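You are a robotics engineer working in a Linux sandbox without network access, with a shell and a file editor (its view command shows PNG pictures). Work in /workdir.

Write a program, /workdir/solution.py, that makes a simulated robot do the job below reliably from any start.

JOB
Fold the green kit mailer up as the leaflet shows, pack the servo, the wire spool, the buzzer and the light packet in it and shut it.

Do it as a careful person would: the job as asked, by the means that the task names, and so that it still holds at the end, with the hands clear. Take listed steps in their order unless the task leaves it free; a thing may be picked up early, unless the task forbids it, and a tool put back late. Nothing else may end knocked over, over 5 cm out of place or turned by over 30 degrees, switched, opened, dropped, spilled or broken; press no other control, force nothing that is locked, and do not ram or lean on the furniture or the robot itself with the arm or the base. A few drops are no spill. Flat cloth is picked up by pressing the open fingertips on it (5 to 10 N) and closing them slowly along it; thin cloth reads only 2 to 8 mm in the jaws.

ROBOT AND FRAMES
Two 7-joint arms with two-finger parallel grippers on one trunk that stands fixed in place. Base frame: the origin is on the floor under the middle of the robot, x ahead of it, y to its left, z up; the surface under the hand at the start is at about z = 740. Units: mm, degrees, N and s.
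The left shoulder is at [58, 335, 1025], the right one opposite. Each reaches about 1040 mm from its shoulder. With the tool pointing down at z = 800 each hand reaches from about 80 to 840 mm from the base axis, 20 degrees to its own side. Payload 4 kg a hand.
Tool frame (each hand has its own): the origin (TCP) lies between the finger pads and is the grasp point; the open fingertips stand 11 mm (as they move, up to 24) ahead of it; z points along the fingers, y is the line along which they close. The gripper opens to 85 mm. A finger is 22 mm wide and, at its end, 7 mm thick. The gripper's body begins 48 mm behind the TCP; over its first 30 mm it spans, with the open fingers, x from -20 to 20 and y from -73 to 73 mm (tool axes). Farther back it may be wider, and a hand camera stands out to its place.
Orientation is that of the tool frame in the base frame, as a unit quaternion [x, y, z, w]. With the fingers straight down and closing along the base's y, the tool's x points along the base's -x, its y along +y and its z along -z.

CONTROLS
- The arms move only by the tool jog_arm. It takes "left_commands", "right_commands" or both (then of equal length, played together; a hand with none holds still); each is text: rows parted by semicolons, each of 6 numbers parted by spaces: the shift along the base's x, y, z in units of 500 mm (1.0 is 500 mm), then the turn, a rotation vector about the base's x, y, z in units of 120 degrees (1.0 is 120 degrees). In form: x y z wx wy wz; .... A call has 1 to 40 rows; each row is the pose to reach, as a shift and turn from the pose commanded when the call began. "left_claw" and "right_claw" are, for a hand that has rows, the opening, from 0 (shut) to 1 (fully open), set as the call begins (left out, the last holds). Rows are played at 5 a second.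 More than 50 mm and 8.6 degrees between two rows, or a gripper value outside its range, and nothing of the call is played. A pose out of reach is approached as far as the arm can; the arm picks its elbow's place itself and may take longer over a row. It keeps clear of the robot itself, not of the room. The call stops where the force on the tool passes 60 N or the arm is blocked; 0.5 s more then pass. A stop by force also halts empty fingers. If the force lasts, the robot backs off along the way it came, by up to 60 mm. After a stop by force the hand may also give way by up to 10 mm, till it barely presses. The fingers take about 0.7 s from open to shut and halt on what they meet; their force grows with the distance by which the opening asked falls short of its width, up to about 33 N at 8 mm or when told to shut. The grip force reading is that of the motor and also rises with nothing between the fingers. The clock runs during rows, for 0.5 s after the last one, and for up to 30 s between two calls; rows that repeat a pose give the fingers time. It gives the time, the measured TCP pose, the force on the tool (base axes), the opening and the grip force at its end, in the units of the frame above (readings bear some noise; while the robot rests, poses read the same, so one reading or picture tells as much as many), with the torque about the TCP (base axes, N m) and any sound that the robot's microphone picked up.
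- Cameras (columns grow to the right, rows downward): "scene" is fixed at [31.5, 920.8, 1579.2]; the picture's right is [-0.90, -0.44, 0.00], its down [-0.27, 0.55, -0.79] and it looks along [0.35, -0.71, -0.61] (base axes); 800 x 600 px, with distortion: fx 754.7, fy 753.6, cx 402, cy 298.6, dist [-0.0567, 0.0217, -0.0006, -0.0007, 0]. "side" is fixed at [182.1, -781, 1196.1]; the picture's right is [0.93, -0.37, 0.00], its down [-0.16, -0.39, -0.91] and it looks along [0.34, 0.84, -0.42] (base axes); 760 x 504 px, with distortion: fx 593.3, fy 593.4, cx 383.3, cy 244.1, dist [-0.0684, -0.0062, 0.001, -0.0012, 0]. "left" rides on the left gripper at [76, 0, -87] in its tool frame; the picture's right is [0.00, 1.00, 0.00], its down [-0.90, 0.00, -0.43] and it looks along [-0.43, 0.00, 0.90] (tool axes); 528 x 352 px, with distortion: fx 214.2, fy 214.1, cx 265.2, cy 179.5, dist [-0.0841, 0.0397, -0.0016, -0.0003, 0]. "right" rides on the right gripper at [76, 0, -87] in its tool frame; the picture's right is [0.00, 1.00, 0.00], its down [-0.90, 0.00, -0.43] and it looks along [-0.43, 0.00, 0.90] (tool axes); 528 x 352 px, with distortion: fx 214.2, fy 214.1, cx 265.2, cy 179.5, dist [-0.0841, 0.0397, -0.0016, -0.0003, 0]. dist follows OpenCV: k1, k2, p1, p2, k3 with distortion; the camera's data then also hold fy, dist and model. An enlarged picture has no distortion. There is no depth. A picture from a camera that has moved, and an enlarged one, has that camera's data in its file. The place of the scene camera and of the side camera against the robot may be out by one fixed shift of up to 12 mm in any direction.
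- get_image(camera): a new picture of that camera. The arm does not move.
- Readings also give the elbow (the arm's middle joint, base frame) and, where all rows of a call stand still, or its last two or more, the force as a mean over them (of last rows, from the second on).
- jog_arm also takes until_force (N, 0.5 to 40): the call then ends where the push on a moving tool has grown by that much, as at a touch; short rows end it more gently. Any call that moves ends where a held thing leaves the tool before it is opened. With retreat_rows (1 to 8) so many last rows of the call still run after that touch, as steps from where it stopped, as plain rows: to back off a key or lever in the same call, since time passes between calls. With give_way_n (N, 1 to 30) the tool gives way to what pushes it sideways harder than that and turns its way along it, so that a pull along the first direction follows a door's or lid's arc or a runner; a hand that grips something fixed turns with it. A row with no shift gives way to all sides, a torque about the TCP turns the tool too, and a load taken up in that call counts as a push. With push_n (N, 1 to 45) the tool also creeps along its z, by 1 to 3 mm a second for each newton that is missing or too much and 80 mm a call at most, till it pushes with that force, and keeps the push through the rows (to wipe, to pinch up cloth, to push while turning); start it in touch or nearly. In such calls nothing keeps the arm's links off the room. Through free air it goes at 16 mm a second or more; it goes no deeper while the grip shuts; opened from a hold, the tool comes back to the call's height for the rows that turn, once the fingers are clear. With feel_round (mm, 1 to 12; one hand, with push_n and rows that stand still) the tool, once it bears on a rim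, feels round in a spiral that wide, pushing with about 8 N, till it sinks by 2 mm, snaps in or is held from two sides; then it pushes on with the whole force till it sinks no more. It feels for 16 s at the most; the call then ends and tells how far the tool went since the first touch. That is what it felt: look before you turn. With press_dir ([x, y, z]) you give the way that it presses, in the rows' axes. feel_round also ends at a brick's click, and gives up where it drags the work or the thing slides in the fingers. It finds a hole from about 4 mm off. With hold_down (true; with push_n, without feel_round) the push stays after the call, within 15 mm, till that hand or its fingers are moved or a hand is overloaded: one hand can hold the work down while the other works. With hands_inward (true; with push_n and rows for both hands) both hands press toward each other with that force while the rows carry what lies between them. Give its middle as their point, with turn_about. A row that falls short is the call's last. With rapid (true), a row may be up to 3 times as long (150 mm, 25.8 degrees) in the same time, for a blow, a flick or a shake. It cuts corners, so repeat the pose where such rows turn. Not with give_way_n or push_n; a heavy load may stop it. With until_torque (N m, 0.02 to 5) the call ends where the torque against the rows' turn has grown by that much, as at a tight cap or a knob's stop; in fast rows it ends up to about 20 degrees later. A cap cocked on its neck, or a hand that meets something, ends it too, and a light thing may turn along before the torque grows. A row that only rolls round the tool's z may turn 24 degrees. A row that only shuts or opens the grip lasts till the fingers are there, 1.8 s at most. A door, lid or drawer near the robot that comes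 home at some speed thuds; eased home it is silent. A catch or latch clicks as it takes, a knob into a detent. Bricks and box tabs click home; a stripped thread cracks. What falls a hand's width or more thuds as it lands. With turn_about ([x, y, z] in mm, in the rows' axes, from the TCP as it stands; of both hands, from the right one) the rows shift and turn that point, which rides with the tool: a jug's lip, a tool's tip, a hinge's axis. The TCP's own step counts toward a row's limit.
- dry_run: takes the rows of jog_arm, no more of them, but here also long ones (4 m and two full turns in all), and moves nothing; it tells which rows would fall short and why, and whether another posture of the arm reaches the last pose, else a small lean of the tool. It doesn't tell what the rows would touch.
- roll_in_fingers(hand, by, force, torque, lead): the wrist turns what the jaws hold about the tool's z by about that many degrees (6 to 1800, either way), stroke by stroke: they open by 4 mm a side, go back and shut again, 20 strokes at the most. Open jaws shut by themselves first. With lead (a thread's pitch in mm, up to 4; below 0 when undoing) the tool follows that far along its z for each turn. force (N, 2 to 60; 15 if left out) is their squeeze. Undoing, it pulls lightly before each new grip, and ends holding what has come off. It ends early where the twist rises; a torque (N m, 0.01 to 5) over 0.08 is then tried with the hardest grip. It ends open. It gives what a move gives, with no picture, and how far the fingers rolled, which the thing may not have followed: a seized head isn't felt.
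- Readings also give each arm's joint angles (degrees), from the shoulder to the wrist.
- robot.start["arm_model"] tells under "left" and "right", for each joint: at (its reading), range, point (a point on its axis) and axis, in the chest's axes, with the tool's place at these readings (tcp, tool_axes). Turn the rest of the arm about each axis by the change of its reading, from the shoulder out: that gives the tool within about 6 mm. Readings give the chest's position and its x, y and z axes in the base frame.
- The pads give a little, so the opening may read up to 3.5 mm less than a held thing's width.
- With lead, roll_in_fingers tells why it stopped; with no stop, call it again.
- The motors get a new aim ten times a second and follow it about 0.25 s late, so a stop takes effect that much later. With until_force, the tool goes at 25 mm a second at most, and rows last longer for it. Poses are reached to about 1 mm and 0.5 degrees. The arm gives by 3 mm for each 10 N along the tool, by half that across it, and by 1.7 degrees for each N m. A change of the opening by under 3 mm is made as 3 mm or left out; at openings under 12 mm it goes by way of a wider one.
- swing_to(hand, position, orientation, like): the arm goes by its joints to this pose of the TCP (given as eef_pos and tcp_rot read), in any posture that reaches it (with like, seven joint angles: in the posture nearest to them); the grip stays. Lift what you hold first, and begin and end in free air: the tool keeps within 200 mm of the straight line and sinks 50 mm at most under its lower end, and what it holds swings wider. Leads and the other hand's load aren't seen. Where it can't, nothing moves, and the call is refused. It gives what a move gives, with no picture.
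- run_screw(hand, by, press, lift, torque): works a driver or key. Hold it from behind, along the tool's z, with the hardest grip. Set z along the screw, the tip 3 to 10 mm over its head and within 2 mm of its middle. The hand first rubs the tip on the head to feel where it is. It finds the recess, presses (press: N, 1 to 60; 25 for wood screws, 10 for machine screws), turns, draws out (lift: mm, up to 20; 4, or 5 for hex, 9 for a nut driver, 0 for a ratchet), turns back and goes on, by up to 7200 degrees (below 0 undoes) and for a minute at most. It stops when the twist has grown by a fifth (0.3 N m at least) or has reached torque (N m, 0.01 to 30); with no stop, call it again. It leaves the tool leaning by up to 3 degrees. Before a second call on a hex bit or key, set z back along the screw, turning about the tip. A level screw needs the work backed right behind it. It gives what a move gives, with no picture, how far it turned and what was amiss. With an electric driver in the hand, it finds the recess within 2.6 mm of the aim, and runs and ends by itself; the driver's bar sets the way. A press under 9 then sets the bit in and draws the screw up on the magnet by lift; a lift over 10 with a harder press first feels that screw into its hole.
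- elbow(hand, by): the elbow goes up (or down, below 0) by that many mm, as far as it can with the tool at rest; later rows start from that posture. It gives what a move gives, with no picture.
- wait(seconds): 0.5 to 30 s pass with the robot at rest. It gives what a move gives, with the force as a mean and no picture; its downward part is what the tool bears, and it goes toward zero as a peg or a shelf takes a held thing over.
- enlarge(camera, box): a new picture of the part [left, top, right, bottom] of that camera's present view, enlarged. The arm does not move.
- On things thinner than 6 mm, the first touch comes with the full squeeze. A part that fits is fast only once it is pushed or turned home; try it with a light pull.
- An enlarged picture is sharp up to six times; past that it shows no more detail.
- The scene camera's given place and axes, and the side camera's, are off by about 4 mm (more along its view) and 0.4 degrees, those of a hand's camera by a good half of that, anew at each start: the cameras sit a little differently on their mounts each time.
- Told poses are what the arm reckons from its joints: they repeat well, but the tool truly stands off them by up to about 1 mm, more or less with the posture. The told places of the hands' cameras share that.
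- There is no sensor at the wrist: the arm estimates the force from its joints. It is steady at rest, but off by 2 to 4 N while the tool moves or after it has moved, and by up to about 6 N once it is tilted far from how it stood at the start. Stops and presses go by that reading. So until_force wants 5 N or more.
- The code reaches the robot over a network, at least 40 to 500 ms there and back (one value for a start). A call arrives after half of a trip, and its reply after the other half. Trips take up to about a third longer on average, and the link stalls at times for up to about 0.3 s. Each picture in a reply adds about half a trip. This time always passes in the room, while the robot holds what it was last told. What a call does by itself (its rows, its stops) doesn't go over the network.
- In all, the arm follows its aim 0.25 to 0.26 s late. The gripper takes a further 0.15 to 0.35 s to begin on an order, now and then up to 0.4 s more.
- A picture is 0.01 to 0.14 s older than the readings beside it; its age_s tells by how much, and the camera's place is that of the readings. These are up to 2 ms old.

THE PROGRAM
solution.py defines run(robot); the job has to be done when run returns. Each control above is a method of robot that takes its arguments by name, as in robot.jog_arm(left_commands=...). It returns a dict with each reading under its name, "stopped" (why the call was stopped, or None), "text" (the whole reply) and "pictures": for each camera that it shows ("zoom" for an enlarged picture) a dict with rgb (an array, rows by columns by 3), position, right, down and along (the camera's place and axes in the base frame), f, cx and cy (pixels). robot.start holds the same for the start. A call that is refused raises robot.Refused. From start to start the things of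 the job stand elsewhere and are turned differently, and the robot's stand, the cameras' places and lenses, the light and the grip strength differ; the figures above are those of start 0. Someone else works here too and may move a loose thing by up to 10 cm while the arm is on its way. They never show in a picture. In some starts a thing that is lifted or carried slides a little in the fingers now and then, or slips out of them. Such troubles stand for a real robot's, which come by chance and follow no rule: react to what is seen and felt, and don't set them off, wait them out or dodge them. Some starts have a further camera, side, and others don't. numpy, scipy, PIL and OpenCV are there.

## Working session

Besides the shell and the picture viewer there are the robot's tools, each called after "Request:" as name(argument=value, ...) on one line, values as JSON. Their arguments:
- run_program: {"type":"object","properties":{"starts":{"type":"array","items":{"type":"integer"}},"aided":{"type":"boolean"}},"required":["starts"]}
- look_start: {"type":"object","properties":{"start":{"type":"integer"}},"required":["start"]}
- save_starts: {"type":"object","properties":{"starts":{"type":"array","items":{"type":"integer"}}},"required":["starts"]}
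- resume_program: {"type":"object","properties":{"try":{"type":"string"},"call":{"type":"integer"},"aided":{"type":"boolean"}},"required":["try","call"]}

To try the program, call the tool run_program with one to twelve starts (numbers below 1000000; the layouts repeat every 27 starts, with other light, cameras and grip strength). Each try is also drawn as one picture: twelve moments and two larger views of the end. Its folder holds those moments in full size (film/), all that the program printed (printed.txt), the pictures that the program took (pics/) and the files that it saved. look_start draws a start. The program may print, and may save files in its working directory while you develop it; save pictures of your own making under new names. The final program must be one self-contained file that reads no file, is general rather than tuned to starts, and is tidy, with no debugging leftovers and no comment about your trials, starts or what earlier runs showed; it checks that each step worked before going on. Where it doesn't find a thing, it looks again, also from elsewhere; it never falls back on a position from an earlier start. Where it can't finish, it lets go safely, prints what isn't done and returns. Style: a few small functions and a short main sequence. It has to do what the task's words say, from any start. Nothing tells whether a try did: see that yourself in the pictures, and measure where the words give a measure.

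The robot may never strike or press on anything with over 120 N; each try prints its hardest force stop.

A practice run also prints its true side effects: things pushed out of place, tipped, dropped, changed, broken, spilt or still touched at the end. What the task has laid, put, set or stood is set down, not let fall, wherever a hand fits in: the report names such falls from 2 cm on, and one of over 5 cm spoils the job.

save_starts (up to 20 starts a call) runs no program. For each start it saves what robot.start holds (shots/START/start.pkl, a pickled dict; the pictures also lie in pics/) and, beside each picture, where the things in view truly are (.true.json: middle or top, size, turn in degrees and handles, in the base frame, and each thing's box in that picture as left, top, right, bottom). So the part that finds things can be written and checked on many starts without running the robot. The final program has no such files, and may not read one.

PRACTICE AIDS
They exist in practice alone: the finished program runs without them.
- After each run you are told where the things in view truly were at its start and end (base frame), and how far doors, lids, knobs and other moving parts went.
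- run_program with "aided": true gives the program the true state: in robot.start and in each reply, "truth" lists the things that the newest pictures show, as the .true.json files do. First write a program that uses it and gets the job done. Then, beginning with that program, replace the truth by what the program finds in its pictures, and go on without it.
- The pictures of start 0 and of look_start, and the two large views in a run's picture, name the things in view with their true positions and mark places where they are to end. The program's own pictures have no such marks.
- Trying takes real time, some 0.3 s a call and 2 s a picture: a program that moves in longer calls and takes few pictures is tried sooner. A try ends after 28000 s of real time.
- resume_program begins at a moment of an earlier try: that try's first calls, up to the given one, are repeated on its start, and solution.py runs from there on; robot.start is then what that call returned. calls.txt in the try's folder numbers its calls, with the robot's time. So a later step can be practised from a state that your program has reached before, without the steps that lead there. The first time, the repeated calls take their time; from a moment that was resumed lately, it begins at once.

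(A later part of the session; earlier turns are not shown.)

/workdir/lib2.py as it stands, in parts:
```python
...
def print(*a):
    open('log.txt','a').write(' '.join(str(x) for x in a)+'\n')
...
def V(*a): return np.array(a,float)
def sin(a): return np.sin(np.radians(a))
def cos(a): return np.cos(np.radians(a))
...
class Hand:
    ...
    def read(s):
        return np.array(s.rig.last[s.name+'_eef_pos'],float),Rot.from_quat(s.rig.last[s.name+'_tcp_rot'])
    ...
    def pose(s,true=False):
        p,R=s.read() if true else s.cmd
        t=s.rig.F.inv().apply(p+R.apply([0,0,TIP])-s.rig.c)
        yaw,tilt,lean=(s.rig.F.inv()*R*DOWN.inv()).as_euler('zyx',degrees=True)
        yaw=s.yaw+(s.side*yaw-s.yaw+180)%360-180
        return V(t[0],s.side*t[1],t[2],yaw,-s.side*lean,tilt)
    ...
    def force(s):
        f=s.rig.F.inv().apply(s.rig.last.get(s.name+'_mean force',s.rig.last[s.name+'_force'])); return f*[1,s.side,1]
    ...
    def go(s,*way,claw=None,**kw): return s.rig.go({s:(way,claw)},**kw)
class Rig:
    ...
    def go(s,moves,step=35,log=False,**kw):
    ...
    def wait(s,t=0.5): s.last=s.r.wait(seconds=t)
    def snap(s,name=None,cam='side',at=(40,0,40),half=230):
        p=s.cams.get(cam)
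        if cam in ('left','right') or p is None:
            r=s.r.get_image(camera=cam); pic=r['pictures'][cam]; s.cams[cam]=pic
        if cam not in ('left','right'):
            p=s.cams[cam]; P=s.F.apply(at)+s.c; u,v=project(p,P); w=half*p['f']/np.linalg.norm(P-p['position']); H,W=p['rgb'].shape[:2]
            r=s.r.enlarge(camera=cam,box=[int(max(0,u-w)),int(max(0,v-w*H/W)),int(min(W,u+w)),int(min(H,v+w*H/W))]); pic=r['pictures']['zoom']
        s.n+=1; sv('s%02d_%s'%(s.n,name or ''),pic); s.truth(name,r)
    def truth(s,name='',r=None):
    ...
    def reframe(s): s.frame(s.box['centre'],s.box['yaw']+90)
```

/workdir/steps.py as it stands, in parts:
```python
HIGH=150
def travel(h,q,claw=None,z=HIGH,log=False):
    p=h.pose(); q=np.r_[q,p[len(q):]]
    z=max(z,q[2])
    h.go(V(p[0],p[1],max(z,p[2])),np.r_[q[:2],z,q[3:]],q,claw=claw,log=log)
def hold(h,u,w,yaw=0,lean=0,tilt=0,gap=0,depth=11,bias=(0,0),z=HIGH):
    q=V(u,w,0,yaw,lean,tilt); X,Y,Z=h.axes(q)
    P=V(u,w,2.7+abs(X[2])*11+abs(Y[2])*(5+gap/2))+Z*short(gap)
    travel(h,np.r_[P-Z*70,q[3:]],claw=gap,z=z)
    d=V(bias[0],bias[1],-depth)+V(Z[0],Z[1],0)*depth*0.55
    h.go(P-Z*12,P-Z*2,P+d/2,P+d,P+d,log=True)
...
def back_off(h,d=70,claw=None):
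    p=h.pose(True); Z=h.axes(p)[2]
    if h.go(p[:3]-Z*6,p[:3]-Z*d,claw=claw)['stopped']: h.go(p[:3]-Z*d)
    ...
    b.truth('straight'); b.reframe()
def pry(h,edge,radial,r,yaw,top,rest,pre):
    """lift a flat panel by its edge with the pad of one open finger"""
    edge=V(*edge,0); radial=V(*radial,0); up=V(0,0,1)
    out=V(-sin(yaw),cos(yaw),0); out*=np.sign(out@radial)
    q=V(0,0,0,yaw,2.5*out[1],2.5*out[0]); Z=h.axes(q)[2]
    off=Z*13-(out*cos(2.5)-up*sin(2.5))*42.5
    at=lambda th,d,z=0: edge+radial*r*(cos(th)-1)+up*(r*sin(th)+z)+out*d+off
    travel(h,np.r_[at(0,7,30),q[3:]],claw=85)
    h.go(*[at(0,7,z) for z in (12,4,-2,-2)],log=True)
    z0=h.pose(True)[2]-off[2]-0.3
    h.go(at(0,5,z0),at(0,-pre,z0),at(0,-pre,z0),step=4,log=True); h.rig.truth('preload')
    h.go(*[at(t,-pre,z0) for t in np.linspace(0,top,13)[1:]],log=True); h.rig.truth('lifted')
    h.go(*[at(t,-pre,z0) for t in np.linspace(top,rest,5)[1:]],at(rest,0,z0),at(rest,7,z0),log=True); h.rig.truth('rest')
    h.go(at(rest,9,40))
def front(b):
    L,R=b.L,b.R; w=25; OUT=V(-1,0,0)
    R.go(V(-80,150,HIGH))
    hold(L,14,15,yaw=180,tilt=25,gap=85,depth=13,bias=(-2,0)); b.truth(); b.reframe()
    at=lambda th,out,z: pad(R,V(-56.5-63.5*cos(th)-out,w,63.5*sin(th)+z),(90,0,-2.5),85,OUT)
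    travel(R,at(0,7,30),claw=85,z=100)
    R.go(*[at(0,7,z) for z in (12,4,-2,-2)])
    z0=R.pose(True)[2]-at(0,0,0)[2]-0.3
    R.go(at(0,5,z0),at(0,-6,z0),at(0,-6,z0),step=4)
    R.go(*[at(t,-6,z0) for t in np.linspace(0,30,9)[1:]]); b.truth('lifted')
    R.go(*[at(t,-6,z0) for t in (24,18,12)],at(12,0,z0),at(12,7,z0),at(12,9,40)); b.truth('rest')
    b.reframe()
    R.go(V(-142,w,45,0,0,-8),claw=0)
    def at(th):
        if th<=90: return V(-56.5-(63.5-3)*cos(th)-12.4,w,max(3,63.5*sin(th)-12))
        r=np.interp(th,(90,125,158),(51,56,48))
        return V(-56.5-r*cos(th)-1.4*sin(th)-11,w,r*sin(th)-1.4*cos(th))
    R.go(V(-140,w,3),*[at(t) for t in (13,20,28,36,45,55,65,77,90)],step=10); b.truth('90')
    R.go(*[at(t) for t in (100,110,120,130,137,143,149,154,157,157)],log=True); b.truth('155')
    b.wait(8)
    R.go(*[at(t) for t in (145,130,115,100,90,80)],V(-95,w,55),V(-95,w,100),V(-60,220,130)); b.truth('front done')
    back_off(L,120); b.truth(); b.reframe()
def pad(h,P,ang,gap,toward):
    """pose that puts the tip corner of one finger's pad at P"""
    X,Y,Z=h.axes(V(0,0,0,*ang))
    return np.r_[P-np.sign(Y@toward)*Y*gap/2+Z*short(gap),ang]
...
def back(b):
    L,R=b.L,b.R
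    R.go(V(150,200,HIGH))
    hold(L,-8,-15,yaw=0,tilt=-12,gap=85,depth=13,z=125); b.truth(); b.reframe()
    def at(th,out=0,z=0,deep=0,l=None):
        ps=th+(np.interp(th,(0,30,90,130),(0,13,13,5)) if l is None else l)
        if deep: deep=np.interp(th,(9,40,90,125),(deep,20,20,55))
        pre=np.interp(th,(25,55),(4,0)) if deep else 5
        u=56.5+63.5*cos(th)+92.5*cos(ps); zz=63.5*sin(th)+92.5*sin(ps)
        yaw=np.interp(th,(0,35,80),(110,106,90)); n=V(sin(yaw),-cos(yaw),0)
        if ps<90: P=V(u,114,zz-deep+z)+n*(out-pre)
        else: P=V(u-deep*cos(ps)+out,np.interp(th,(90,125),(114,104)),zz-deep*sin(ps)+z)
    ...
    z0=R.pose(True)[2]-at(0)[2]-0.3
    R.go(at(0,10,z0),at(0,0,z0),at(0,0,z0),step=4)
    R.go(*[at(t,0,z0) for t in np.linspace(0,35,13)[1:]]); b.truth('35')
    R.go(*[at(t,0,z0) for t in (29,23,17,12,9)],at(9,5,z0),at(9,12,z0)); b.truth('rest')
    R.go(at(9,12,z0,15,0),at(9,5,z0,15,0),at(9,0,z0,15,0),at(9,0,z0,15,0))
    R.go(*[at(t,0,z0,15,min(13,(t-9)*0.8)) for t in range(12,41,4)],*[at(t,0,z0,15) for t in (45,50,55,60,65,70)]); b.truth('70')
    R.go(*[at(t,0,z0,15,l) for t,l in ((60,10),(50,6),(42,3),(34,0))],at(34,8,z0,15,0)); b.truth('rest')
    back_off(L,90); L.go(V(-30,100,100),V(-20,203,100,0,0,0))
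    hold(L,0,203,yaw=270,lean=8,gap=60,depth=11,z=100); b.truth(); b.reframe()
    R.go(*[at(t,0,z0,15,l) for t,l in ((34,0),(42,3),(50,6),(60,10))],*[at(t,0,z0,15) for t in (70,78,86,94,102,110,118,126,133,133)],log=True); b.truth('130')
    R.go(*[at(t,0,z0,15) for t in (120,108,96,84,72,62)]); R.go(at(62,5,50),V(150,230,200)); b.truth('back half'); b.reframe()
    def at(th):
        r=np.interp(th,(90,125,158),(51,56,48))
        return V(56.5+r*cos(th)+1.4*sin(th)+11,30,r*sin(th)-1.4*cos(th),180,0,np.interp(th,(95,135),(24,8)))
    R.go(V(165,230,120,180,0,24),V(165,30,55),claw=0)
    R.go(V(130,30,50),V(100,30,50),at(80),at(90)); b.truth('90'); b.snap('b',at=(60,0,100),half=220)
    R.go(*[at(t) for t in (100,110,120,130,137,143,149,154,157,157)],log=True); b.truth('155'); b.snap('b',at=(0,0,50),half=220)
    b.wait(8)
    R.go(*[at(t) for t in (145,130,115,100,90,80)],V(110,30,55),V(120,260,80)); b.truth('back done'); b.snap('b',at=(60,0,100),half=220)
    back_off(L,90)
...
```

Request:
run_program(starts=[0,2,4,7,21,24], aided=true)

```text
start 0: the program ran to its end; ended at 33 s after 13 calls; force stops 0; side effects: kit mailer is still touched; picture: runs/038_start0/film.png
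truly, at the start (base frame, mm): green kit mailer middle [407.0, 42.0, 741.0], turned -91.0 degrees; servo middle [498.0, 348.0, 749.0], turned 148.0 degrees; green kit mailer inside top [411.0, 42.0, 743.0], turned -91.0 degrees; wire spool middle [597.0, 232.0, 750.0], turned 51.0 degrees; buzzer middle [467.0, -369.0, 748.0], turned 72.0 degrees; light packet middle [706.0, -250.0, 749.0], turned -162.0 degrees; green kit mailer right back ear middle [492.0, -79.0, 741.0], turned to 0.0 degrees (shut 90.0, open 0.0); green kit mailer left back ear middle [496.0, 161.0, 741.0], turned to 0.0 degrees (shut 90.0, open 0.0); green kit mailer left inner wall middle [411.0, 242.0, 741.0], turned to 0.0 degrees (shut 90.0, open 0.0); green kit mailer right inner wall middle [404.0, -157.0, 741.0], turned to 0.0 degrees (shut 90.0, open 0.0); green kit mailer left lid wing middle [584.0, 150.0, 741.0], turned to 0.0 degrees (shut 90.0, open 0.0); green kit mailer right wall top middle [404.0, -122.0, 741.0], turned to 0.0 degrees (shut 90.0, open 0.0); green kit mailer right lid wing middle [580.0, -71.0, 741.0], turned to 0.0 degrees (shut 90.0, open 0.0); green kit mailer left wall top middle [410.0, 207.0, 741.0], turned to 0.0 degrees (shut 90.0, open 0.0); green kit mailer right outer wall middle [405.0, -88.0, 741.0], turned to -0.0 degrees (shut 90.0, open 0.0); green kit mailer left outer wall middle [410.0, 172.0, 741.0], turned to -0.0 degrees (shut 90.0, open 0.0)
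truly, at the end (base frame, mm): green kit mailer middle [408.0, 42.0, 741.0], turned -91.0 degrees; servo middle [498.0, 348.0, 749.0], turned 148.0 degrees; green kit mailer inside top [412.0, 42.0, 743.0], turned -91.0 degrees; wire spool middle [597.0, 232.0, 750.0], turned 51.0 degrees; buzzer middle [467.0, -369.0, 748.0], turned 72.0 degrees; light packet middle [706.0, -250.0, 749.0], turned -162.0 degrees; green kit mailer front wall middle [321.0, 43.0, 747.0], turned to 9.9 degrees (shut 90.0, open 0.0); green kit mailer back wall middle [496.0, 41.0, 742.0], turned to 0.1 degrees (shut 90.0, open 0.0); green kit mailer right front ear middle [321.0, -77.0, 747.0], turned to 0.0 degrees (shut 90.0, open 0.0); green kit mailer left outer wall middle [410.0, 172.0, 742.0], turned to 0.5 degrees (shut 90.0, open 0.0); green kit mailer left back ear middle [496.0, 161.0, 742.0], turned to 0.0 degrees (shut 90.0, open 0.0); green kit mailer right outer wall middle [407.0, -88.0, 742.0], turned to 0.2 degrees (shut 90.0, open 0.0); green kit mailer left front ear middle [323.0, 163.0, 747.0], turned to 0.0 degrees (shut 90.0, open 0.0); green kit mailer right back ear middle [493.0, -79.0, 742.0], turned to 0.1 degrees (shut 90.0, open 0.0); green kit mailer left wall top middle [410.0, 207.0, 742.0], turned to -0.0 degrees (shut 90.0, open 0.0); green kit mailer lid middle [583.0, 40.0, 742.0], turned to -0.0 degrees (shut 90.0, open 0.0)
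truly, parts that move: green kit mailer right back ear turns from 90 (shut) to 0 (open) degrees: 0 at the start, 0 to 0.1 on the way, 0.1 at the end; green kit mailer left back ear turns from 90 (shut) to 0 (open) degrees: 0 at the start, 0 to 0 on the way, 0 at the end; green kit mailer left inner wall turns from 90 (shut) to 0 (open) degrees: 0 at the start, 0 to 0 on the way, 0 at the end; green kit mailer right inner wall turns from 90 (shut) to 0 (open) degrees: 0 at the start, 0 to 0 on the way, 0 at the end; green kit mailer left lid wing turns from 90 (shut) to 0 (open) degrees: 0 at the start, 0 to 0 on the way, 0 at the end; green kit mailer right wall top turns from 90 (shut) to 0 (open) degrees: 0 at the start, 0 to 0 on the way, 0 at the end; green kit mailer right lid wing turns from 90 (shut) to 0 (open) degrees: 0 at the start, 0 to 0 on the way, 0 at the end; green kit mailer left wall top turns from 90 (shut) to 0 (open) degrees: 0 at the start, 0 to 0 on the way, -0 at the end

start 2: the program ran to its end; ended at 30 s after 13 calls; force stops 0; side effects: kit mailer is still touched; picture: runs/038_start2/film.png
truly, at the start (base frame, mm): green kit mailer middle [413.0, 53.0, 741.0], turned -94.0 degrees; servo middle [568.0, 396.0, 749.0], turned -136.0 degrees; green kit mailer inside top [417.0, 53.0, 743.0], turned -94.0 degrees; wire spool middle [555.0, 276.0, 750.0], turned 125.0 degrees; buzzer middle [602.0, -167.0, 748.0], turned 133.0 degrees; light packet middle [415.0, -247.0, 749.0], turned -45.0 degrees; green kit mailer left inner wall middle [426.0, 252.0, 741.0], turned to 0.0 degrees (shut 90.0, open 0.0); green kit mailer left wall top middle [423.0, 217.0, 741.0], turned to 0.0 degrees (shut 90.0,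 open 0.0); green kit mailer left outer wall middle [421.0, 183.0, 741.0], turned to -0.0 degrees (shut 90.0, open 0.0); green kit mailer left back ear middle [507.0, 167.0, 741.0], turned to 0.0 degrees (shut 90.0, open 0.0); green kit mailer right back ear middle [492.0, -72.0, 741.0], turned to 0.0 degrees (shut 90.0, open 0.0); green kit mailer right inner wall middle [401.0, -146.0, 741.0], turned to 0.0 degrees (shut 90.0, open 0.0); green kit mailer right wall top middle [403.0, -112.0, 741.0], turned to 0.0 degrees (shut 90.0, open 0.0); green kit mailer right lid wing middle [581.0, -68.0, 741.0], turned to 0.0 degrees (shut 90.0, open 0.0); green kit mailer right outer wall middle [405.0, -77.0, 741.0], turned to -0.0 degrees (shut 90.0, open 0.0); green kit mailer left front ear middle [334.0, 178.0, 741.0], turned to -0.0 degrees (shut 90.0, open 0.0)
truly, at the end (base frame, mm): green kit mailer middle [414.0, 52.0, 741.0], turned -93.0 degrees; servo middle [568.0, 396.0, 749.0], turned -136.0 degrees; green kit mailer inside top [418.0, 52.0, 743.0], turned -93.0 degrees; wire spool middle [555.0, 276.0, 750.0], turned 125.0 degrees; buzzer middle [602.0, -167.0, 748.0], turned 133.0 degrees; light packet middle [415.0, -247.0, 749.0], turned -45.0 degrees; green kit mailer front wall middle [327.0, 57.0, 747.0], turned to 10.1 degrees (shut 90.0, open 0.0); green kit mailer back wall middle [502.0, 48.0, 741.0], turned to 0.0 degrees (shut 90.0, open 0.0); green kit mailer right front ear middle [321.0, -63.0, 747.0], turned to 0.0 degrees (shut 90.0, open 0.0); green kit mailer left outer wall middle [421.0, 182.0, 741.0], turned to 0.0 degrees (shut 90.0, open 0.0); green kit mailer left back ear middle [507.0, 167.0, 742.0], turned to 0.0 degrees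 (shut 90.0, open 0.0); green kit mailer right outer wall middle [407.0, -77.0, 741.0], turned to 0.0 degrees (shut 90.0, open 0.0); green kit mailer left front ear middle [335.0, 177.0, 747.0], turned to 0.0 degrees (shut 90.0, open 0.0); green kit mailer right back ear middle [494.0, -72.0, 742.0], turned to 0.0 degrees (shut 90.0, open 0.0); green kit mailer left wall top middle [423.0, 217.0, 742.0], turned to -0.0 degrees (shut 90.0, open 0.0); green kit mailer lid middle [588.0, 43.0, 742.0], turned to -0.0 degrees (shut 90.0, open 0.0)
truly, parts that move: green kit mailer left inner wall turns from 90 (shut) to 0 (open) degrees: 0 at the start, 0 to 0 on the way, 0 at the end; green kit mailer left wall top turns from 90 (shut) to 0 (open) degrees: 0 at the start, 0 to 0 on the way, -0 at the end; green kit mailer left outer wall turns from 90 (shut) to 0 (open) degrees: -0 at the start, -0 to -0 on the way, 0 at the end; green kit mailer left back ear turns from 90 (shut) to 0 (open) degrees: 0 at the start, 0 to 0 on the way, 0 at the end; green kit mailer right back ear turns from 90 (shut) to 0 (open) degrees: 0 at the start, 0 to 0 on the way, 0 at the end; green kit mailer right inner wall turns from 90 (shut) to 0 (open) degrees: 0 at the start, 0 to 0 on the way, 0 at the end; green kit mailer right wall top turns from 90 (shut) to 0 (open) degrees: 0 at the start, 0 to 0 on the way, 0 at the end; green kit mailer right lid wing turns from 90 (shut) to 0 (open) degrees: 0 at the start, 0 to 0 on the way, 0 at the end

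start 4: the program ran to its end; ended at 21 s after 8 calls; force stops 0; side effects: kit mailer is still touched; picture: runs/038_start4/film.png
truly, at the start (base frame, mm): green kit mailer middle [327.0, 8.0, 741.0], turned -84.0 degrees; servo middle [617.0, 330.0, 749.0], turned -37.0 degrees; green kit mailer inside top [331.0, 8.0, 743.0], turned -84.0 degrees; wire spool middle [484.0, 236.0, 750.0], turned -162.0 degrees; buzzer middle [580.0, -191.0, 748.0], turned -55.0 degrees; light packet middle [456.0, -225.0, 749.0], turned 168.0 degrees; green kit mailer right back ear middle [426.0, -102.0, 741.0], turned to 0.0 degrees (shut 90.0, open 0.0); green kit mailer right inner wall middle [349.0, -190.0, 741.0], turned to 0.0 degrees (shut 90.0, open 0.0); green kit mailer right wall top middle [345.0, -156.0, 741.0], turned to 0.0 degrees (shut 90.0, open 0.0); green kit mailer right outer wall middle [341.0, -121.0, 741.0], turned to -0.0 degrees (shut 90.0, open 0.0); green kit mailer right lid wing middle [513.0, -82.0, 741.0], turned to 0.0 degrees (shut 90.0, open 0.0); green kit mailer left lid wing middle [488.0, 137.0, 741.0], turned to 0.0 degrees (shut 90.0, open 0.0); green kit mailer left back ear middle [400.0, 137.0, 741.0], turned to 0.0 degrees (shut 90.0, open 0.0); green kit mailer right front ear middle [254.0, -121.0, 741.0], turned to -0.0 degrees (shut 90.0, open 0.0); green kit mailer back wall middle [414.0, 18.0, 741.0], turned to -0.0 degrees (shut 90.0, open 0.0); green kit mailer left inner wall middle [305.0, 206.0, 741.0], turned to 0.0 degrees (shut 90.0, open 0.0)
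truly, at the end (base frame, mm): green kit mailer middle [327.0, 8.0, 741.0], turned -83.0 degrees; servo middle [617.0, 330.0, 749.0], turned -37.0 degrees; green kit mailer inside top [331.0, 8.0, 743.0], turned -83.0 degrees; wire spool middle [484.0, 236.0, 750.0], turned -162.0 degrees; buzzer middle [580.0, -191.0, 748.0], turned -55.0 degrees; light packet middle [456.0, -225.0, 749.0], turned 168.0 degrees; green kit mailer front wall middle [240.0, -2.0, 748.0], turned to 11.1 degrees (shut 90.0, open 0.0); green kit mailer back wall middle [415.0, 18.0, 741.0], turned to 0.0 degrees (shut 90.0, open 0.0); green kit mailer right front ear middle [255.0, -121.0, 747.0], turned to 0.0 degrees (shut 90.0, open 0.0); green kit mailer left outer wall middle [312.0, 137.0, 741.0], turned to 0.0 degrees (shut 90.0, open 0.0); green kit mailer left back ear middle [399.0, 137.0, 742.0], turned to 0.0 degrees (shut 90.0, open 0.0); green kit mailer right outer wall middle [342.0, -122.0, 742.0], turned to 0.0 degrees (shut 90.0, open 0.0); green kit mailer left front ear middle [228.0, 117.0, 747.0], turned to 0.0 degrees (shut 90.0, open 0.0); green kit mailer right back ear middle [427.0, -102.0, 742.0], turned to 0.0 degrees (shut 90.0, open 0.0); green kit mailer left wall top middle [308.0, 171.0, 742.0], turned to -0.0 degrees (shut 90.0, open 0.0); green kit mailer lid middle [500.0, 27.0, 742.0], turned to -0.0 degrees (shut 90.0, open 0.0)
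truly, parts that move: green kit mailer right back ear turns from 90 (shut) to 0 (open) degrees: 0 at the start, 0 to 0 on the way, 0 at the end; green kit mailer right inner wall turns from 90 (shut) to 0 (open) degrees: 0 at the start, 0 to 0 on the way, 0 at the end; green kit mailer right wall top turns from 90 (shut) to 0 (open) degrees: 0 at the start, 0 to 0 on the way, 0 at the end; green kit mailer right outer wall turns from 90 (shut) to 0 (open) degrees: -0 at the start, -0 to -0 on the way, 0 at the end; green kit mailer right lid wing turns from 90 (shut) to 0 (open) degrees: 0 at the start, 0 to 0 on the way, 0 at the end; green kit mailer left lid wing turns from 90 (shut) to 0 (open) degrees: 0 at the start, 0 to 0 on the way, 0 at the end; green kit mailer left back ear turns from 90 (shut) to 0 (open) degrees: 0 at the start, 0 to 0 on the way, 0 at the end; green kit mailer right front ear turns from 90 (shut) to 0 (open) degrees: -0 at the start, -0 to -0 on the way, 0 at the end

start 7: the program ran to its end; ended at 20 s after 19 calls; force stops 0; side effects: none; picture: runs/038_start7/film.png
truly, at the start (base frame, mm): green kit mailer middle [362.0, 75.0, 741.0], turned -94.0 degrees; servo middle [482.0, 383.0, 749.0], turned -99.0 degrees; green kit mailer inside top [366.0, 74.0, 743.0], turned -94.0 degrees; wire spool middle [525.0, 263.0, 750.0], turned 125.0 degrees; buzzer middle [394.0, -276.0, 748.0], turned -99.0 degrees; light packet middle [525.0, -252.0, 749.0], turned 5.0 degrees; green kit mailer right lid wing middle [529.0, -46.0, 741.0], turned to 0.0 degrees (shut 90.0, open 0.0); green kit mailer right back ear middle [441.0, -51.0, 741.0], turned to 0.0 degrees (shut 90.0, open 0.0); green kit mailer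 right inner wall middle [349.0, -124.0, 741.0], turned to 0.0 degrees (shut 90.0, open 0.0); green kit mailer right wall top middle [351.0, -90.0, 741.0], turned to 0.0 degrees (shut 90.0, open 0.0); green kit mailer right outer wall middle [354.0, -55.0, 741.0], turned to -0.0 degrees (shut 90.0, open 0.0); green kit mailer left lid wing middle [543.0, 174.0, 741.0], turned to 0.0 degrees (shut 90.0, open 0.0); green kit mailer left inner wall middle [374.0, 273.0, 741.0], turned to 0.0 degrees (shut 90.0, open 0.0); green kit mailer left back ear middle [456.0, 189.0, 741.0], turned to 0.0 degrees (shut 90.0, open 0.0); green kit mailer lid middle [536.0, 64.0, 741.0], turned to -0.0 degrees (shut 90.0, open 0.0); green kit mailer left wall top middle [372.0, 239.0, 741.0], turned to 0.0 degrees (shut 90.0, open 0.0)
truly, at the end (base frame, mm): green kit mailer middle [362.0, 75.0, 741.0], turned -94.0 degrees; servo middle [482.0, 383.0, 749.0], turned -99.0 degrees; green kit mailer inside top [366.0, 74.0, 743.0], turned -94.0 degrees; wire spool middle [525.0, 263.0, 750.0], turned 125.0 degrees; buzzer middle [394.0, -276.0, 748.0], turned -99.0 degrees; light packet middle [525.0, -252.0, 749.0], turned 5.0 degrees; green kit mailer right front ear middle [268.0, -40.0, 741.0], turned to -0.0 degrees (shut 90.0, open 0.0); green kit mailer left back ear middle [456.0, 189.0, 741.0], turned to 0.0 degrees (shut 90.0, open 0.0); green kit mailer right wall top middle [351.0, -90.0, 741.0], turned to 0.0 degrees (shut 90.0, open 0.0); green kit mailer right outer wall middle [354.0, -55.0, 741.0], turned to -0.0 degrees (shut 90.0, open 0.0); green kit mailer left lid wing middle [543.0, 174.0, 741.0], turned to 0.0 degrees (shut 90.0, open 0.0); green kit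 mailer right inner wall middle [349.0, -124.0, 741.0], turned to 0.0 degrees (shut 90.0, open 0.0); green kit mailer left wall top middle [372.0, 239.0, 741.0], turned to 0.0 degrees (shut 90.0, open 0.0); green kit mailer left inner wall middle [374.0, 273.0, 741.0], turned to 0.0 degrees (shut 90.0, open 0.0); green kit mailer left outer wall middle [370.0, 204.0, 741.0], turned to -0.0 degrees (shut 90.0, open 0.0); green kit mailer front wall middle [274.0, 80.0, 741.0], turned to 0.0 degrees (shut 90.0, open 0.0)
truly, parts that move: green kit mailer right lid wing turns from 90 (shut) to 0 (open) degrees: 0 at the start, 0 to 0 on the way, 0 at the end; green kit mailer right back ear turns from 90 (shut) to 0 (open) degrees: 0 at the start, 0 to 0 on the way, 0 at the end; green kit mailer right inner wall turns from 90 (shut) to 0 (open) degrees: 0 at the start, 0 to 0 on the way, 0 at the end; green kit mailer right wall top turns from 90 (shut) to 0 (open) degrees: 0 at the start, 0 to 0 on the way, 0 at the end; green kit mailer right outer wall turns from 90 (shut) to 0 (open) degrees: -0 at the start, -0 to -0 on the way, -0 at the end; green kit mailer left lid wing turns from 90 (shut) to 0 (open) degrees: 0 at the start, 0 to 0 on the way, 0 at the end; green kit mailer left inner wall turns from 90 (shut) to 0 (open) degrees: 0 at the start, 0 to 0 on the way, 0 at the end; green kit mailer left back ear turns from 90 (shut) to 0 (open) degrees: 0 at the start, 0 to 0 on the way, 0 at the end

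start 21: the program ran to its end; ended at 21 s after 8 calls; force stops 0; side effects: kit mailer is still touched; picture: runs/038_start21/film.png
truly, at the start (base frame, mm): green kit mailer middle [352.0, 9.0, 741.0], turned -94.0 degrees; servo middle [385.0, 313.0, 749.0], turned 52.0 degrees; green kit mailer inside top [356.0, 8.0, 743.0], turned -94.0 degrees; wire spool middle [552.0, 303.0, 750.0], turned -97.0 degrees; buzzer middle [523.0, -250.0, 748.0], turned -92.0 degrees; light packet middle [384.0, -303.0, 749.0], turned -77.0 degrees; green kit mailer right lid wing middle [519.0, -113.0, 741.0], turned to 0.0 degrees (shut 90.0, open 0.0); green kit mailer right back ear middle [430.0, -117.0, 741.0], turned to 0.0 degrees (shut 90.0, open 0.0); green kit mailer lid middle [526.0, -3.0, 741.0], turned to -0.0 degrees (shut 90.0, open 0.0); green kit mailer left wall top middle [363.0, 173.0, 741.0], turned to 0.0 degrees (shut 90.0, open 0.0); green kit mailer left inner wall middle [365.0, 207.0, 741.0], turned to 0.0 degrees (shut 90.0, open 0.0); green kit mailer left back ear middle [446.0, 122.0, 741.0], turned to 0.0 degrees (shut 90.0, open 0.0); green kit mailer left outer wall middle [361.0, 138.0, 741.0], turned to -0.0 degrees (shut 90.0, open 0.0); green kit mailer tuck flap middle [608.0, -9.0, 741.0], turned to -0.0 degrees (shut 90.0, open 0.0); green kit mailer right wall top middle [341.0, -156.0, 741.0], turned to 0.0 degrees (shut 90.0, open 0.0); green kit mailer right outer wall middle [343.0, -121.0, 741.0], turned to -0.0 degrees (shut 90.0, open 0.0)
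truly, at the end (base frame, mm): green kit mailer middle [352.0, 8.0, 741.0], turned -94.0 degrees; servo middle [385.0, 313.0, 749.0], turned 52.0 degrees; green kit mailer inside top [356.0, 8.0, 743.0], turned -94.0 degrees; wire spool middle [552.0, 303.0, 750.0], turned -97.0 degrees; buzzer middle [523.0, -250.0, 748.0], turned -92.0 degrees; light packet middle [384.0, -303.0, 749.0], turned -77.0 degrees; green kit mailer front wall middle [265.0, 14.0, 747.0], turned to 10.9 degrees (shut 90.0, open 0.0); green kit mailer back wall middle [440.0, 3.0, 741.0], turned to 0.0 degrees (shut 90.0, open 0.0); green kit mailer right front ear middle [259.0, -106.0, 747.0], turned to 0.0 degrees (shut 90.0, open 0.0); green kit mailer left outer wall middle [360.0, 138.0, 741.0], turned to 0.0 degrees (shut 90.0, open 0.0); green kit mailer left back ear middle [446.0, 122.0, 742.0], turned to 0.0 degrees (shut 90.0, open 0.0); green kit mailer right outer wall middle [344.0, -121.0, 741.0], turned to 0.0 degrees (shut 90.0, open 0.0); green kit mailer left front ear middle [274.0, 133.0, 747.0], turned to 0.0 degrees (shut 90.0, open 0.0); green kit mailer right back ear middle [431.0, -117.0, 742.0], turned to 0.0 degrees (shut 90.0, open 0.0); green kit mailer left wall top middle [363.0, 173.0, 742.0], turned to -0.0 degrees (shut 90.0, open 0.0); green kit mailer lid middle [526.0, -3.0, 742.0], turned to -0.0 degrees (shut 90.0, open 0.0)
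truly, parts that move: green kit mailer right lid wing turns from 90 (shut) to 0 (open) degrees: 0 at the start, 0 to 0 on the way, 0 at the end; green kit mailer right back ear turns from 90 (shut) to 0 (open) degrees: 0 at the start, 0 to 0 on the way, 0 at the end; green kit mailer lid turns from 90 (shut) to 0 (open) degrees: -0 at the start, -0 to -0 on the way, -0 at the end; green kit mailer left wall top turns from 90 (shut) to 0 (open) degrees: 0 at the start, 0 to 0 on the way, -0 at the end; green kit mailer left inner wall turns from 90 (shut) to 0 (open) degrees: 0 at the start, 0 to 0 on the way, 0 at the end; green kit mailer left back ear turns from 90 (shut) to 0 (open) degrees: 0 at the start, 0 to 0 on the way, 0 at the end; green kit mailer left outer wall turns from 90 (shut) to 0 (open) degrees: -0 at the start, -0 to -0 on the way, 0 at the end; green kit mailer tuck flap turns from 90 (shut) to 0 (open) degrees: -0 at the start, -0 to -0 on the way, -0 at the end

start 24: the program ran to its end; ended at 23 s after 8 calls; force stops 0; side effects: kit mailer is still touched; picture: runs/038_start24/film.png
truly, at the start (base frame, mm): green kit mailer middle [317.0, 10.0, 741.0], turned -89.0 degrees; servo middle [415.0, 286.0, 749.0], turned 97.0 degrees; green kit mailer inside top [321.0, 11.0, 743.0], turned -89.0 degrees; wire spool middle [531.0, 265.0, 750.0], turned -140.0 degrees; buzzer middle [606.0, -196.0, 748.0], turned 93.0 degrees; light packet middle [487.0, -267.0, 749.0], turned 116.0 degrees; green kit mailer right lid wing middle [493.0, -97.0, 741.0], turned to 0.0 degrees (shut 90.0, open 0.0); green kit mailer left lid wing middle [490.0, 123.0, 741.0], turned to 0.0 degrees (shut 90.0, open 0.0);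 green kit mailer right back ear middle [405.0, -108.0, 741.0], turned to 0.0 degrees (shut 90.0, open 0.0); green kit mailer left back ear middle [402.0, 132.0, 741.0], turned to 0.0 degrees (shut 90.0, open 0.0); green kit mailer right inner wall middle [319.0, -189.0, 741.0], turned to 0.0 degrees (shut 90.0, open 0.0); green kit mailer right wall top middle [319.0, -154.0, 741.0], turned to 0.0 degrees (shut 90.0, open 0.0); green kit mailer left inner wall middle [314.0, 210.0, 741.0], turned to 0.0 degrees (shut 90.0, open 0.0); green kit mailer right outer wall middle [318.0, -120.0, 741.0], turned to -0.0 degrees (shut 90.0, open 0.0); green kit mailer left wall top middle [314.0, 175.0, 741.0], turned to 0.0 degrees (shut 90.0, open 0.0); green kit mailer lid middle [491.0, 13.0, 741.0], turned to -0.0 degrees (shut 90.0, open 0.0)
truly, at the end (base frame, mm): green kit mailer middle [317.0, 10.0, 741.0], turned -89.0 degrees; servo middle [415.0, 286.0, 749.0], turned 97.0 degrees; green kit mailer inside top [321.0, 10.0, 743.0], turned -89.0 degrees; wire spool middle [531.0, 265.0, 750.0], turned -140.0 degrees; buzzer middle [606.0, -196.0, 748.0], turned 93.0 degrees; light packet middle [487.0, -267.0, 749.0], turned 116.0 degrees; green kit mailer front wall middle [230.0, 9.0, 748.0], turned to 11.2 degrees (shut 90.0, open 0.0); green kit mailer back wall middle [405.0, 12.0, 741.0], turned to 0.0 degrees (shut 90.0, open 0.0); green kit mailer right front ear middle [233.0, -111.0, 747.0], turned to 0.0 degrees (shut 90.0, open 0.0); green kit mailer left outer wall middle [315.0, 140.0, 741.0], turned to 0.0 degrees (shut 90.0, open 0.0); green kit mailer left back ear middle [401.0, 132.0, 742.0], turned to 0.0 degrees (shut 90.0, open 0.0);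 green kit mailer right outer wall middle [319.0, -120.0, 741.0], turned to 0.0 degrees (shut 90.0, open 0.0); green kit mailer left front ear middle [229.0, 129.0, 747.0], turned to 0.0 degrees (shut 90.0, open 0.0); green kit mailer right back ear middle [405.0, -108.0, 742.0], turned to 0.0 degrees (shut 90.0, open 0.0); green kit mailer left wall top middle [314.0, 175.0, 742.0], turned to -0.0 degrees (shut 90.0, open 0.0); green kit mailer lid middle [491.0, 13.0, 742.0], turned to -0.0 degrees (shut 90.0, open 0.0)
truly, parts that move: green kit mailer right lid wing turns from 90 (shut) to 0 (open) degrees: 0 at the start, 0 to 0 on the way, 0 at the end; green kit mailer left lid wing turns from 90 (shut) to 0 (open) degrees: 0 at the start, 0 to 0 on the way, 0 at the end; green kit mailer right back ear turns from 90 (shut) to 0 (open) degrees: 0 at the start, 0 to 0 on the way, 0 at the end; green kit mailer left back ear turns from 90 (shut) to 0 (open) degrees: 0 at the start, 0 to 0 on the way, 0 at the end; green kit mailer right inner wall turns from 90 (shut) to 0 (open) degrees: 0 at the start, 0 to 0 on the way, 0 at the end; green kit mailer right wall top turns from 90 (shut) to 0 (open) degrees: 0 at the start, 0 to 0 on the way, 0 at the end; green kit mailer left inner wall turns from 90 (shut) to 0 (open) degrees: 0 at the start, 0 to 0 on the way, 0 at the end; green kit mailer right outer wall turns from 90 (shut) to 0 (open) degrees: -0 at the start, -0 to -0 on the way, 0 at the end
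```

```bash
cd /workdir; for s in 0 2 4 7 21 24; do echo == $s; sed 's/ j\[[^]]*\]//g; s/ tilt 0//; s/\.0\b//g; s/  */ /g' runs/038_start$s/log.txt | cut -c1-220 | head -16; stat -c '%y' runs/038_start$s/log.txt; done
```

```text
== 0
 T box [407, 42, 741] yaw -1
11 l 9 14.9 -5.5 180 -0 24 F[ 4 6 36] g86
 T box [407, 42, 741] yaw -1
17 r -83.9 24.6 -11.9 90 -0 -2 F[0 0 5] g86
0.06517293217174008
19 r -74.2 24.9 -10.7 90 -0 -0 F[-7 2 12] g86
[-4.4 -0.1 5.5]
21 r -60.4 24.9 19.7 90 -0 -1 F[ 0 -1 -2] g85
 T lifted box [407, 42, 741] yaw -1
[-0.2 -0.1 0.6]
 T box [407, 42, 741] yaw -1
26 r -84.7 25.1 -12.5 90 0 -3 F[0 0 3] g85
-1.6416286495399188
28 r -78.2 25 -12.6 90 -0 -2 F[-17 3 15] g86
[-10.2 0. 5.2]
31 r -67.6 26.2 16.7 90 -0 -2 F[-12 0 0] g86
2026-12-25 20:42:57.216929991 +0000
== 2
 T box [413, 53, 741] yaw -4
11 l 9 14.5 -5.5 180 0 24 F[-1 4 36] g86
 T box [413, 53, 741] yaw -4
16 r -84.5 24.6 -12 90 0 -1 F[-1 0 6] g85
-0.03756147271727989
18 r -74 24.6 -11.5 90 -0 0 F[-7 2 14] g86
[-4.2 -0.4 4.8]
20 r -60.4 24.9 18.4 90 -0 -1 F[-3 0 1] g85
 T lifted box [413, 53, 741] yaw -4
[-0.2 -0.1 -0.6]
 T box [413, 53, 741] yaw -4
24 r -85.3 24.5 -12 90 0 -2 F[-1 0 3] g85
-1.1472827938336903
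26 r -76.2 24.6 -12.4 90 0 -2 F[-15 2 16] g86
[-8.2 -0.4 4.9]
28 r -68 25.5 16.5 89 -0 -2 F[-12 2 3] g86
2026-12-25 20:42:49.000930360 +0000
== 4
 T box [327, 8, 741] yaw 6
11 l 8.9 14.1 -5.5 180 -0 24 F[ 4 9 38] g86
 T box [327, 8, 741] yaw 6
15 r -84.1 25 -12.1 90 -0 -1 F[-1 2 9] g86
-0.1359306299761222
17 r -76.4 25 -12.4 90 -0 -1 F[-13 3 13] g86
[-6.6 -0. 4. ]
19 r -67.8 25.9 18.1 90 -1 -0 F[-12 1 2] g86
 T lifted box [327, 8, 741] yaw 6; FW 30
[-7.6 0.9 -0.8]
 T rest box [327, 8, 741] yaw 7; FW 11
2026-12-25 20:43:33.176928376 +0000
== 7
 T box [362, 75, 741] yaw -4
 SHORT left [ 99.5 224.8 153.5 -127.7 -0.3 -18.3]
5 l 137.6 239.8 212.5 52 -0 7 F[ 0 -1 -1] g85 left hand out of reach, approached as far as the arm can: row 9 (row 9: joint 6, 7 at its end (1 is at the shoulder); short by 11 mm and 6 degrees)
 SHORT left [ 95.2 152.5 170.3 0. 0. 0. ]
6 l 97.3 167.5 146.9 52 -0 7 F[ 1 0 -1] g85 left hand out of reach, approached as far as the arm can: row 4 (row 4: the arm would meet the other arm; short by 26 mm and 0 degrees)
 T box [362, 75, 741] yaw -4
 SHORT right [ 5. 124.7 142.1 -93.5 0. 1. ]
7 r -79.7 149.7 149.8 -4 -0 0 F[-1 0 -1] g85 right hand out of reach, approached as far as the arm can: row 2 (row 2: the arm would meet the other arm; short by 12 mm and 7 degrees)
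 SHORT right [ 4.9 124.7 163.9 -93.5 0. 1. ]
8 r -79.8 149.7 149.6 -4 -0 0 F[-1 0 -1] g85 right hand out of reach, approached as far as the arm can: row 1 (row 1: the arm would meet the other arm; short by 16 mm and 8 degrees)
161.55629276344854
 SHORT right [-10.1 124.7 4.4 -93.5 0. 1. ]
9 r -79.8 149.7 149.7 -4 -0 0 F[-1 0 -1] g85 right hand out of reach, approached as far as the arm can: row 1 (row 1: the arm would meet the other arm; short by 4 mm and 3 degrees)
[0. 0. 0.]
 SHORT right [-19.6 124.7 -30.9 -93.5 0. 1. ]
10 r -79.8 149.7 149.7 -4 -0 0 F[-1 0 -1] g85 right hand out of reach, approached as far as the arm can: row 1 (row 1: the arm would meet the other arm; short by 10 mm and 8 degrees)
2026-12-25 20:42:45.744722325 +0000
== 21
 T box [352, 9, 741] yaw -4
11 l 9.4 14.6 -5.4 180 0 24 F[ 2 7 35] g86
 T box [352, 9, 741] yaw -4
16 r -84.1 25.4 -12.2 90 0 -1 F[0 0 5] g86
-0.23756147271732536
17 r -76 25.2 -12.2 90 -0 -1 F[-12 1 12] g86
[-6.2 0.2 4.3]
20 r -67.2 25.9 17.8 90 -0 -0 F[-11 0 0] g86
 T lifted box [352, 8, 741] yaw -4; FW 29
[-7. 0.9 -1. ]
 T rest box [352, 8, 741] yaw -4; FW 11
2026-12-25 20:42:43.148930623 +0000
== 24
 T box [317, 10, 741] yaw 1
11 l 9.5 14.8 -6 180 -0 24 F[ 5 5 40] g86
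 T box [316, 10, 741] yaw 1
16 r -84.5 24.9 -12.2 90 -0 -2 F[1 0 5] g86
-0.23209137594180013
18 r -75.4 24.9 -11.9 90 -0 -1 F[-12 1 12] g86
[-5.7 -0.1 4.6]
21 r -66.4 25.2 18.7 90 -0 -1 F[-14 -1 0] g86
 T lifted box [317, 10, 741] yaw 1; FW 29
[-6.2 0.2 -0.1]
 T rest box [317, 10, 741] yaw 1; FW 11
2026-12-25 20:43:41.885282154 +0000
```

```bash
cd /workdir && python3 - <<'E'
import pickle,numpy as np
for n in range(27):
    d=pickle.load(open(f'shots/{n}/start.pkl','rb'))
    print(n,np.round(d['left_eef_pos']).astype(int),np.round(d['left_joint angles']).astype(int),np.round(d['right_eef_pos']).astype(int),np.round(d['right_joint angles']).astype(int),np.round(d['left_tcp_rot'],2))
print([ (j['range']) for j in d['arm_model']['left']['joints']] if 'joints' in d['arm_model']['left'] else d['arm_model']['left'])
E
head -3 runs/038_start7/log.txt | cut -c1-260; head -3 runs/038_start0/log.txt | cut -c1-200;  cat runs/038_start7/calls.txt | head -5 | cut -c1-300
```

```text
0 [552 298 980] [-24  36 -48  81  27  75 155] [ 511 -184 1001] [-10  32 -47  82  24  76 142] [0. 1. 0. 0.]
1 [ 531  116 1010] [  5  34 -35  72  19  80 141] [ 499 -335  983] [  38   28   59   94  -25   72 -154] [0. 1. 0. 0.]
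2 [ 466  280 1042] [-36  27 -65  89  24  80 149] [ 511 -184 1050] [-10  30 -47  76  21  84 144] [-0.  1.  0.  0.]
3 [ 445  112 1050] [  2  24 -42  82  16  80 136] [ 501 -377 1016] [  29   25   53   89  -21   76 -154] [0. 1. 0. 0.]
4 [ 484  246 1074] [-25  26 -58  80  22  86 149] [ 427 -170 1062] [ -9  18 -44  88  12  80 144] [ 0.  1.  0. -0.]
5 [ 494  386 1026] [  23   22   44   88  -16   76 -157] [ 522 -153  981] [ -4  35 -43  80  24  74 140] [-0.  1.  0.  0.]
6 [560 316 982] [  30   34   50   81  -26   76 -159] [ 530 -239 1007] [-20  34 -53  80  27  79 146] [0. 1. 0. 0.]
7 [ 561  387 1002] [  20   33   46   78  -24   79 -154] [ 518 -165 1007] [ -5  32 -41  79  21  77 143] [0. 1. 0. 0.]
8 [501 210 978] [-13  30 -44  88  22  70 146] [ 494 -227 1043] [-25  33 -66  82  30  84 140] [-0.  1.  0.  0.]
9 [ 515  173 1020] [ -7  31 -44  78  21  79 143] [ 414 -200 1082] [-30  22 -72  88  21  85 138] [0. 1. 0. 0.]
10 [ 455  298 1034] [-45  38 -87  92  38  86 136] [ 535  -89 1002] [ 11  36 -31  69  18  80 140] [-0.  1.  0.  0.]
11 [556 290 975] [-17  34 -37  80  21  72 159] [ 523 -147 1028] [  1  31 -36  74  18  81 144] [-0.  1.  0.  0.]
12 [ 425  177 1068] [ -6  15 -37  88   9  80 148] [ 474 -265 1005] [-28  26 -55  92  22  73 150] [0. 1. 0. 0.]
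13 [ 513  388 1027] [  15   23   34   85  -13   76 -161] [537 -81 977] [ 13  37 -28  71  17  76 140] [0. 1. 0. 0.]
14 [520 159 999] [  1  30 -32  79  16  75 146] [ 504 -206 1028] [-16  30 -52  82  24  80 144] [-0.  1.  0.  0.]
15 [557 289 976] [-30  47 -71  80  44  84 140] [ 495 -224 1056] [-24  32 -64  80  28  86 141] [-0.  1.  0.  0.]
16 [ 502  491 1073] [  12   27   54   75  -22   88 -140] [ 453  -81 1072] [ 20  22 -18  75   7  84 142] [0. 1. 0. 0.]
17 [ 491  233 1005] [-21  29 -52  88  24  75 146] [ 421 -186 1075] [-20  19 -58  88  16  82 142] [0. 1. 0. 0.]
18 [ 492  231 1020] [-28  37 -72  86  35  83 135] [ 500 -213  997] [-19  33 -56  86  28  76 140] [0. 1. 0. 0.]
19 [516 346 990] [-38  36 -61  87  32  76 154] [ 498 -336  983] [-32  28 -46  91  21  70 161] [-0.  1.  0.  0.]
20 [512 182 972] [-13  36 -53  85  29  73 137] [ 497 -220 1009] [-20  31 -55  86  26  77 143] [ 0.  1.  0. -0.]
21 [ 421  183 1069] [  1  13 -26  89   6  80 152] [ 519 -160 1033] [ -3  31 -41  75  20  81 144] [-0.  1.  0. -0.]
22 [ 490  237 1057] [-15  23 -41  81  15  81 154] [ 525 -142  997] [ -1  34 -40  77  22  77 141] [ 0.  1.  0. -0.]
23 [ 521  154 1002] [ -5  34 -45  78  24  78 140] [ 499 -336 1002] [  32   24   49   92  -19   73 -160] [0. 1. 0. 0.]
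24 [496 222 992] [-12  27 -40  88  18  71 150] [ 506 -198  978] [-14  33 -50  87  26  72 141] [0. 1. 0. 0.]
25 [ 521  153 1039] [  5  28 -26  73  12  81 149] [ 510 -365 1022] [  30   26   54   87  -22   78 -155] [-0.  1.  0.  0.]
26 [ 421  185 1070] [  3  12 -24  89   5  79 153] [ 427 -171 1079] [-10  17 -46  85  12  82 144] [0. 1. 0. 0.]
{'at': [2.67, 12.51, -23.99, 89.11, 5.13, 79.43, 152.88], 'range': [[-175.0, 175.0], [-126.0, 126.0], [-175.0, 175.0], [2.0, 145.0], [-175.0, 175.0], [-117.0, 117.0], [-175.0, 175.0]], 'point': [[60.0, 330.0, -128.4], [60.3, 335.4, 0.0], [106.1, 339.6, 205.4], [148.8, 331.8, 411.3], [328.4, 232.7, 373.8], [421.1, 185.1, 354.4], [421.1, 184.9, 187.0]], 'axis': [[0.0, 0.0, -1.0], [0.0466, 0.9989, 0.0], [0.2164, -0.0101, 0.9762], [0.4391, 0.8941, -0.0881], [0.8752, -0.4478, -0.1828], [0.4555, 0.8903, -0.0003], [0.0004, -0.0005, -1.0]], 'slides': [False, False, False, False, False, False, False], 'tcp': [421.1, 184.8, 44.9], 'tool_axes': [[-1.0, -0.0005, -0.0004], [-0.0005, 1.0, -0.0005], [0.0004, -0.0005, -1.0]]}
   T  box [362.0, 75.0, 741.0] yaw -4.0 tilt 0
   SHORT left [  99.5  224.8  153.5 -127.7   -0.3  -18.3]
5 l 137.6 239.8 212.5 52 -0 7 F[ 0 -1 -1] g85 j[  41   70  113   84  -65  117 -175] left hand out of reach, approached as far as the arm can: row 9 (row 9: joint 6, 7 at its end (1 is at the shoulder); short by 11.0 mm and 6.0 degrees)
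   T  box [407.0, 42.0, 741.0] yaw -1.0 tilt 0
11 l 9.0 14.9 -5.5 180 -0 24 F[ 4  6 36] g86 j[ 27  55  -3  81  -9  66 -23]
   T  box [407.0, 42.0, 741.0] yaw -1.0 tilt 0
1 2.4 s jog_arm
2 5.0 s jog_arm
3 6.4 s jog_arm
4 7.3 s jog_arm
5 8.2 s jog_arm
```

```bash
cd /workdir && python3 - <<'E'
s=open('steps.py').read()
a=s.index('def front(b):'); e=s.index('def pad(')
new='''def give(h): return (h.pose(True)-h.pose())[:3]
def insist(h,limit=32,n=2):
    goal=h.pose()[:3]
    for _ in range(n):
        e=goal-h.pose(True)[:3]
        if np.linalg.norm(e)<2 or np.linalg.norm(h.force())>limit: break
        p=h.pose()[:3]+e*0.8; h.go(p,p,step=4,log=True); h.rig.truth('insist')
def pry(h,at,top,rest,pre=9):
    """at(angle,out,z)"""
    for k in range(3):
        travel(h,at(0,8,20),claw=85,z=70)
        h.go(*[at(0,8,z) for z in (10,3,-2,-2)])
        z0=h.pose(True)[2]-at(0,0,0)[2]-0.5
        h.go(at(0,4,-2),at(0,-pre,-2),at(0,-pre,z0-5),at(0,-pre,z0-5),step=4,log=True); print(np.round(give(h),1),round(z0,1))
        h.go(*[at(t,-pre,z0) for t in np.linspace(0,top,8)],log=True); h.rig.truth('lifted'); print(np.round(give(h),1))
        if np.linalg.norm(give(h))>2.5: break
        h.go(at(top/2,25,10))
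    h.go(*[at(t,-pre,z0) for t in np.linspace(top,rest,5)[1:]],at(rest,0,z0),at(rest,8,z0)); h.rig.truth('rest')
    return z0
def front(b):
    L,R=b.L,b.R; w=25; OUT=V(-1,0,0)
    R.go(V(-80,150,HIGH))
    hold(L,14,15,yaw=180,tilt=25,gap=85,depth=17,bias=(-2,0)); b.truth(); b.reframe()
    at=lambda th,out,z: pad(R,V(-56.5-(63.5+out)*cos(th),w,(63.5+out)*sin(th)+z),(90,0,-2.5),85,OUT)
    pry(R,at,35,12); R.go(at(12,10,40))
    b.reframe()
    R.go(V(-142,w,45,0,0,-8),claw=0)
    def at(th):
        if th<=90: return V(-56.5-(63.5-3)*cos(th)-12.4,w,max(3,63.5*sin(th)-12))
        r=np.interp(th,(90,125,158),(51,56,48))
        return V(-56.5-r*cos(th)-1.4*sin(th)-11,w,r*sin(th)-1.4*cos(th))
    R.go(V(-140,w,3),*[at(t) for t in (13,20,28,36,45,55,65,77,90)],step=10); b.truth('90')
    R.go(*[at(t) for t in (100,110,120,130,137,143,149,153,153)],log=True); b.truth('153'); insist(R)
    b.wait(6)
    R.go(*[at(t) for t in (145,130,115,100,90,80)],V(-95,w,55),V(-95,w,100),V(-60,220,130)); b.truth('front done')
    back_off(L,120); b.truth(); b.reframe()
'''
s=s[:a]+new+s[e:]
a=s.index('def pry(h,edge'); e=s.index('def give(h)')
s=s[:a]+s[e:]
s=s.replace("R.go(*[at(t) for t in (100,110,120,130,137,143,149,154,157,157)],log=True); b.truth('155'); b.snap('b',at=(0,0,50),half=220)\n    b.wait(8)","R.go(*[at(t) for t in (100,110,120,130,137,143,149,153,153)],log=True); b.truth('153'); insist(R,n=3); b.snap('b',at=(0,0,50),half=220)\n    b.wait(6)")
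s=s.replace("hold(L,0,203,yaw=270,lean=8,gap=60,depth=11,z=100)","hold(L,0,203,yaw=270,lean=8,gap=60,depth=16,z=100)").replace("hold(L,-8,-15,yaw=0,tilt=-12,gap=85,depth=13,z=125)","hold(L,-8,-15,yaw=0,tilt=-12,gap=85,depth=16,z=125)")
open('steps.py','w').write(s)
E
cat > exp.py <<'E'
def run(robot):
    b=Rig(robot); b.snap('s',at=(0,0,30),half=300); b.reframe(); L,R=b.L,b.R
    front(b); back(b)
E
cat lib2.py steps.py exp.py > solution.py
```

```text
(no output)
```

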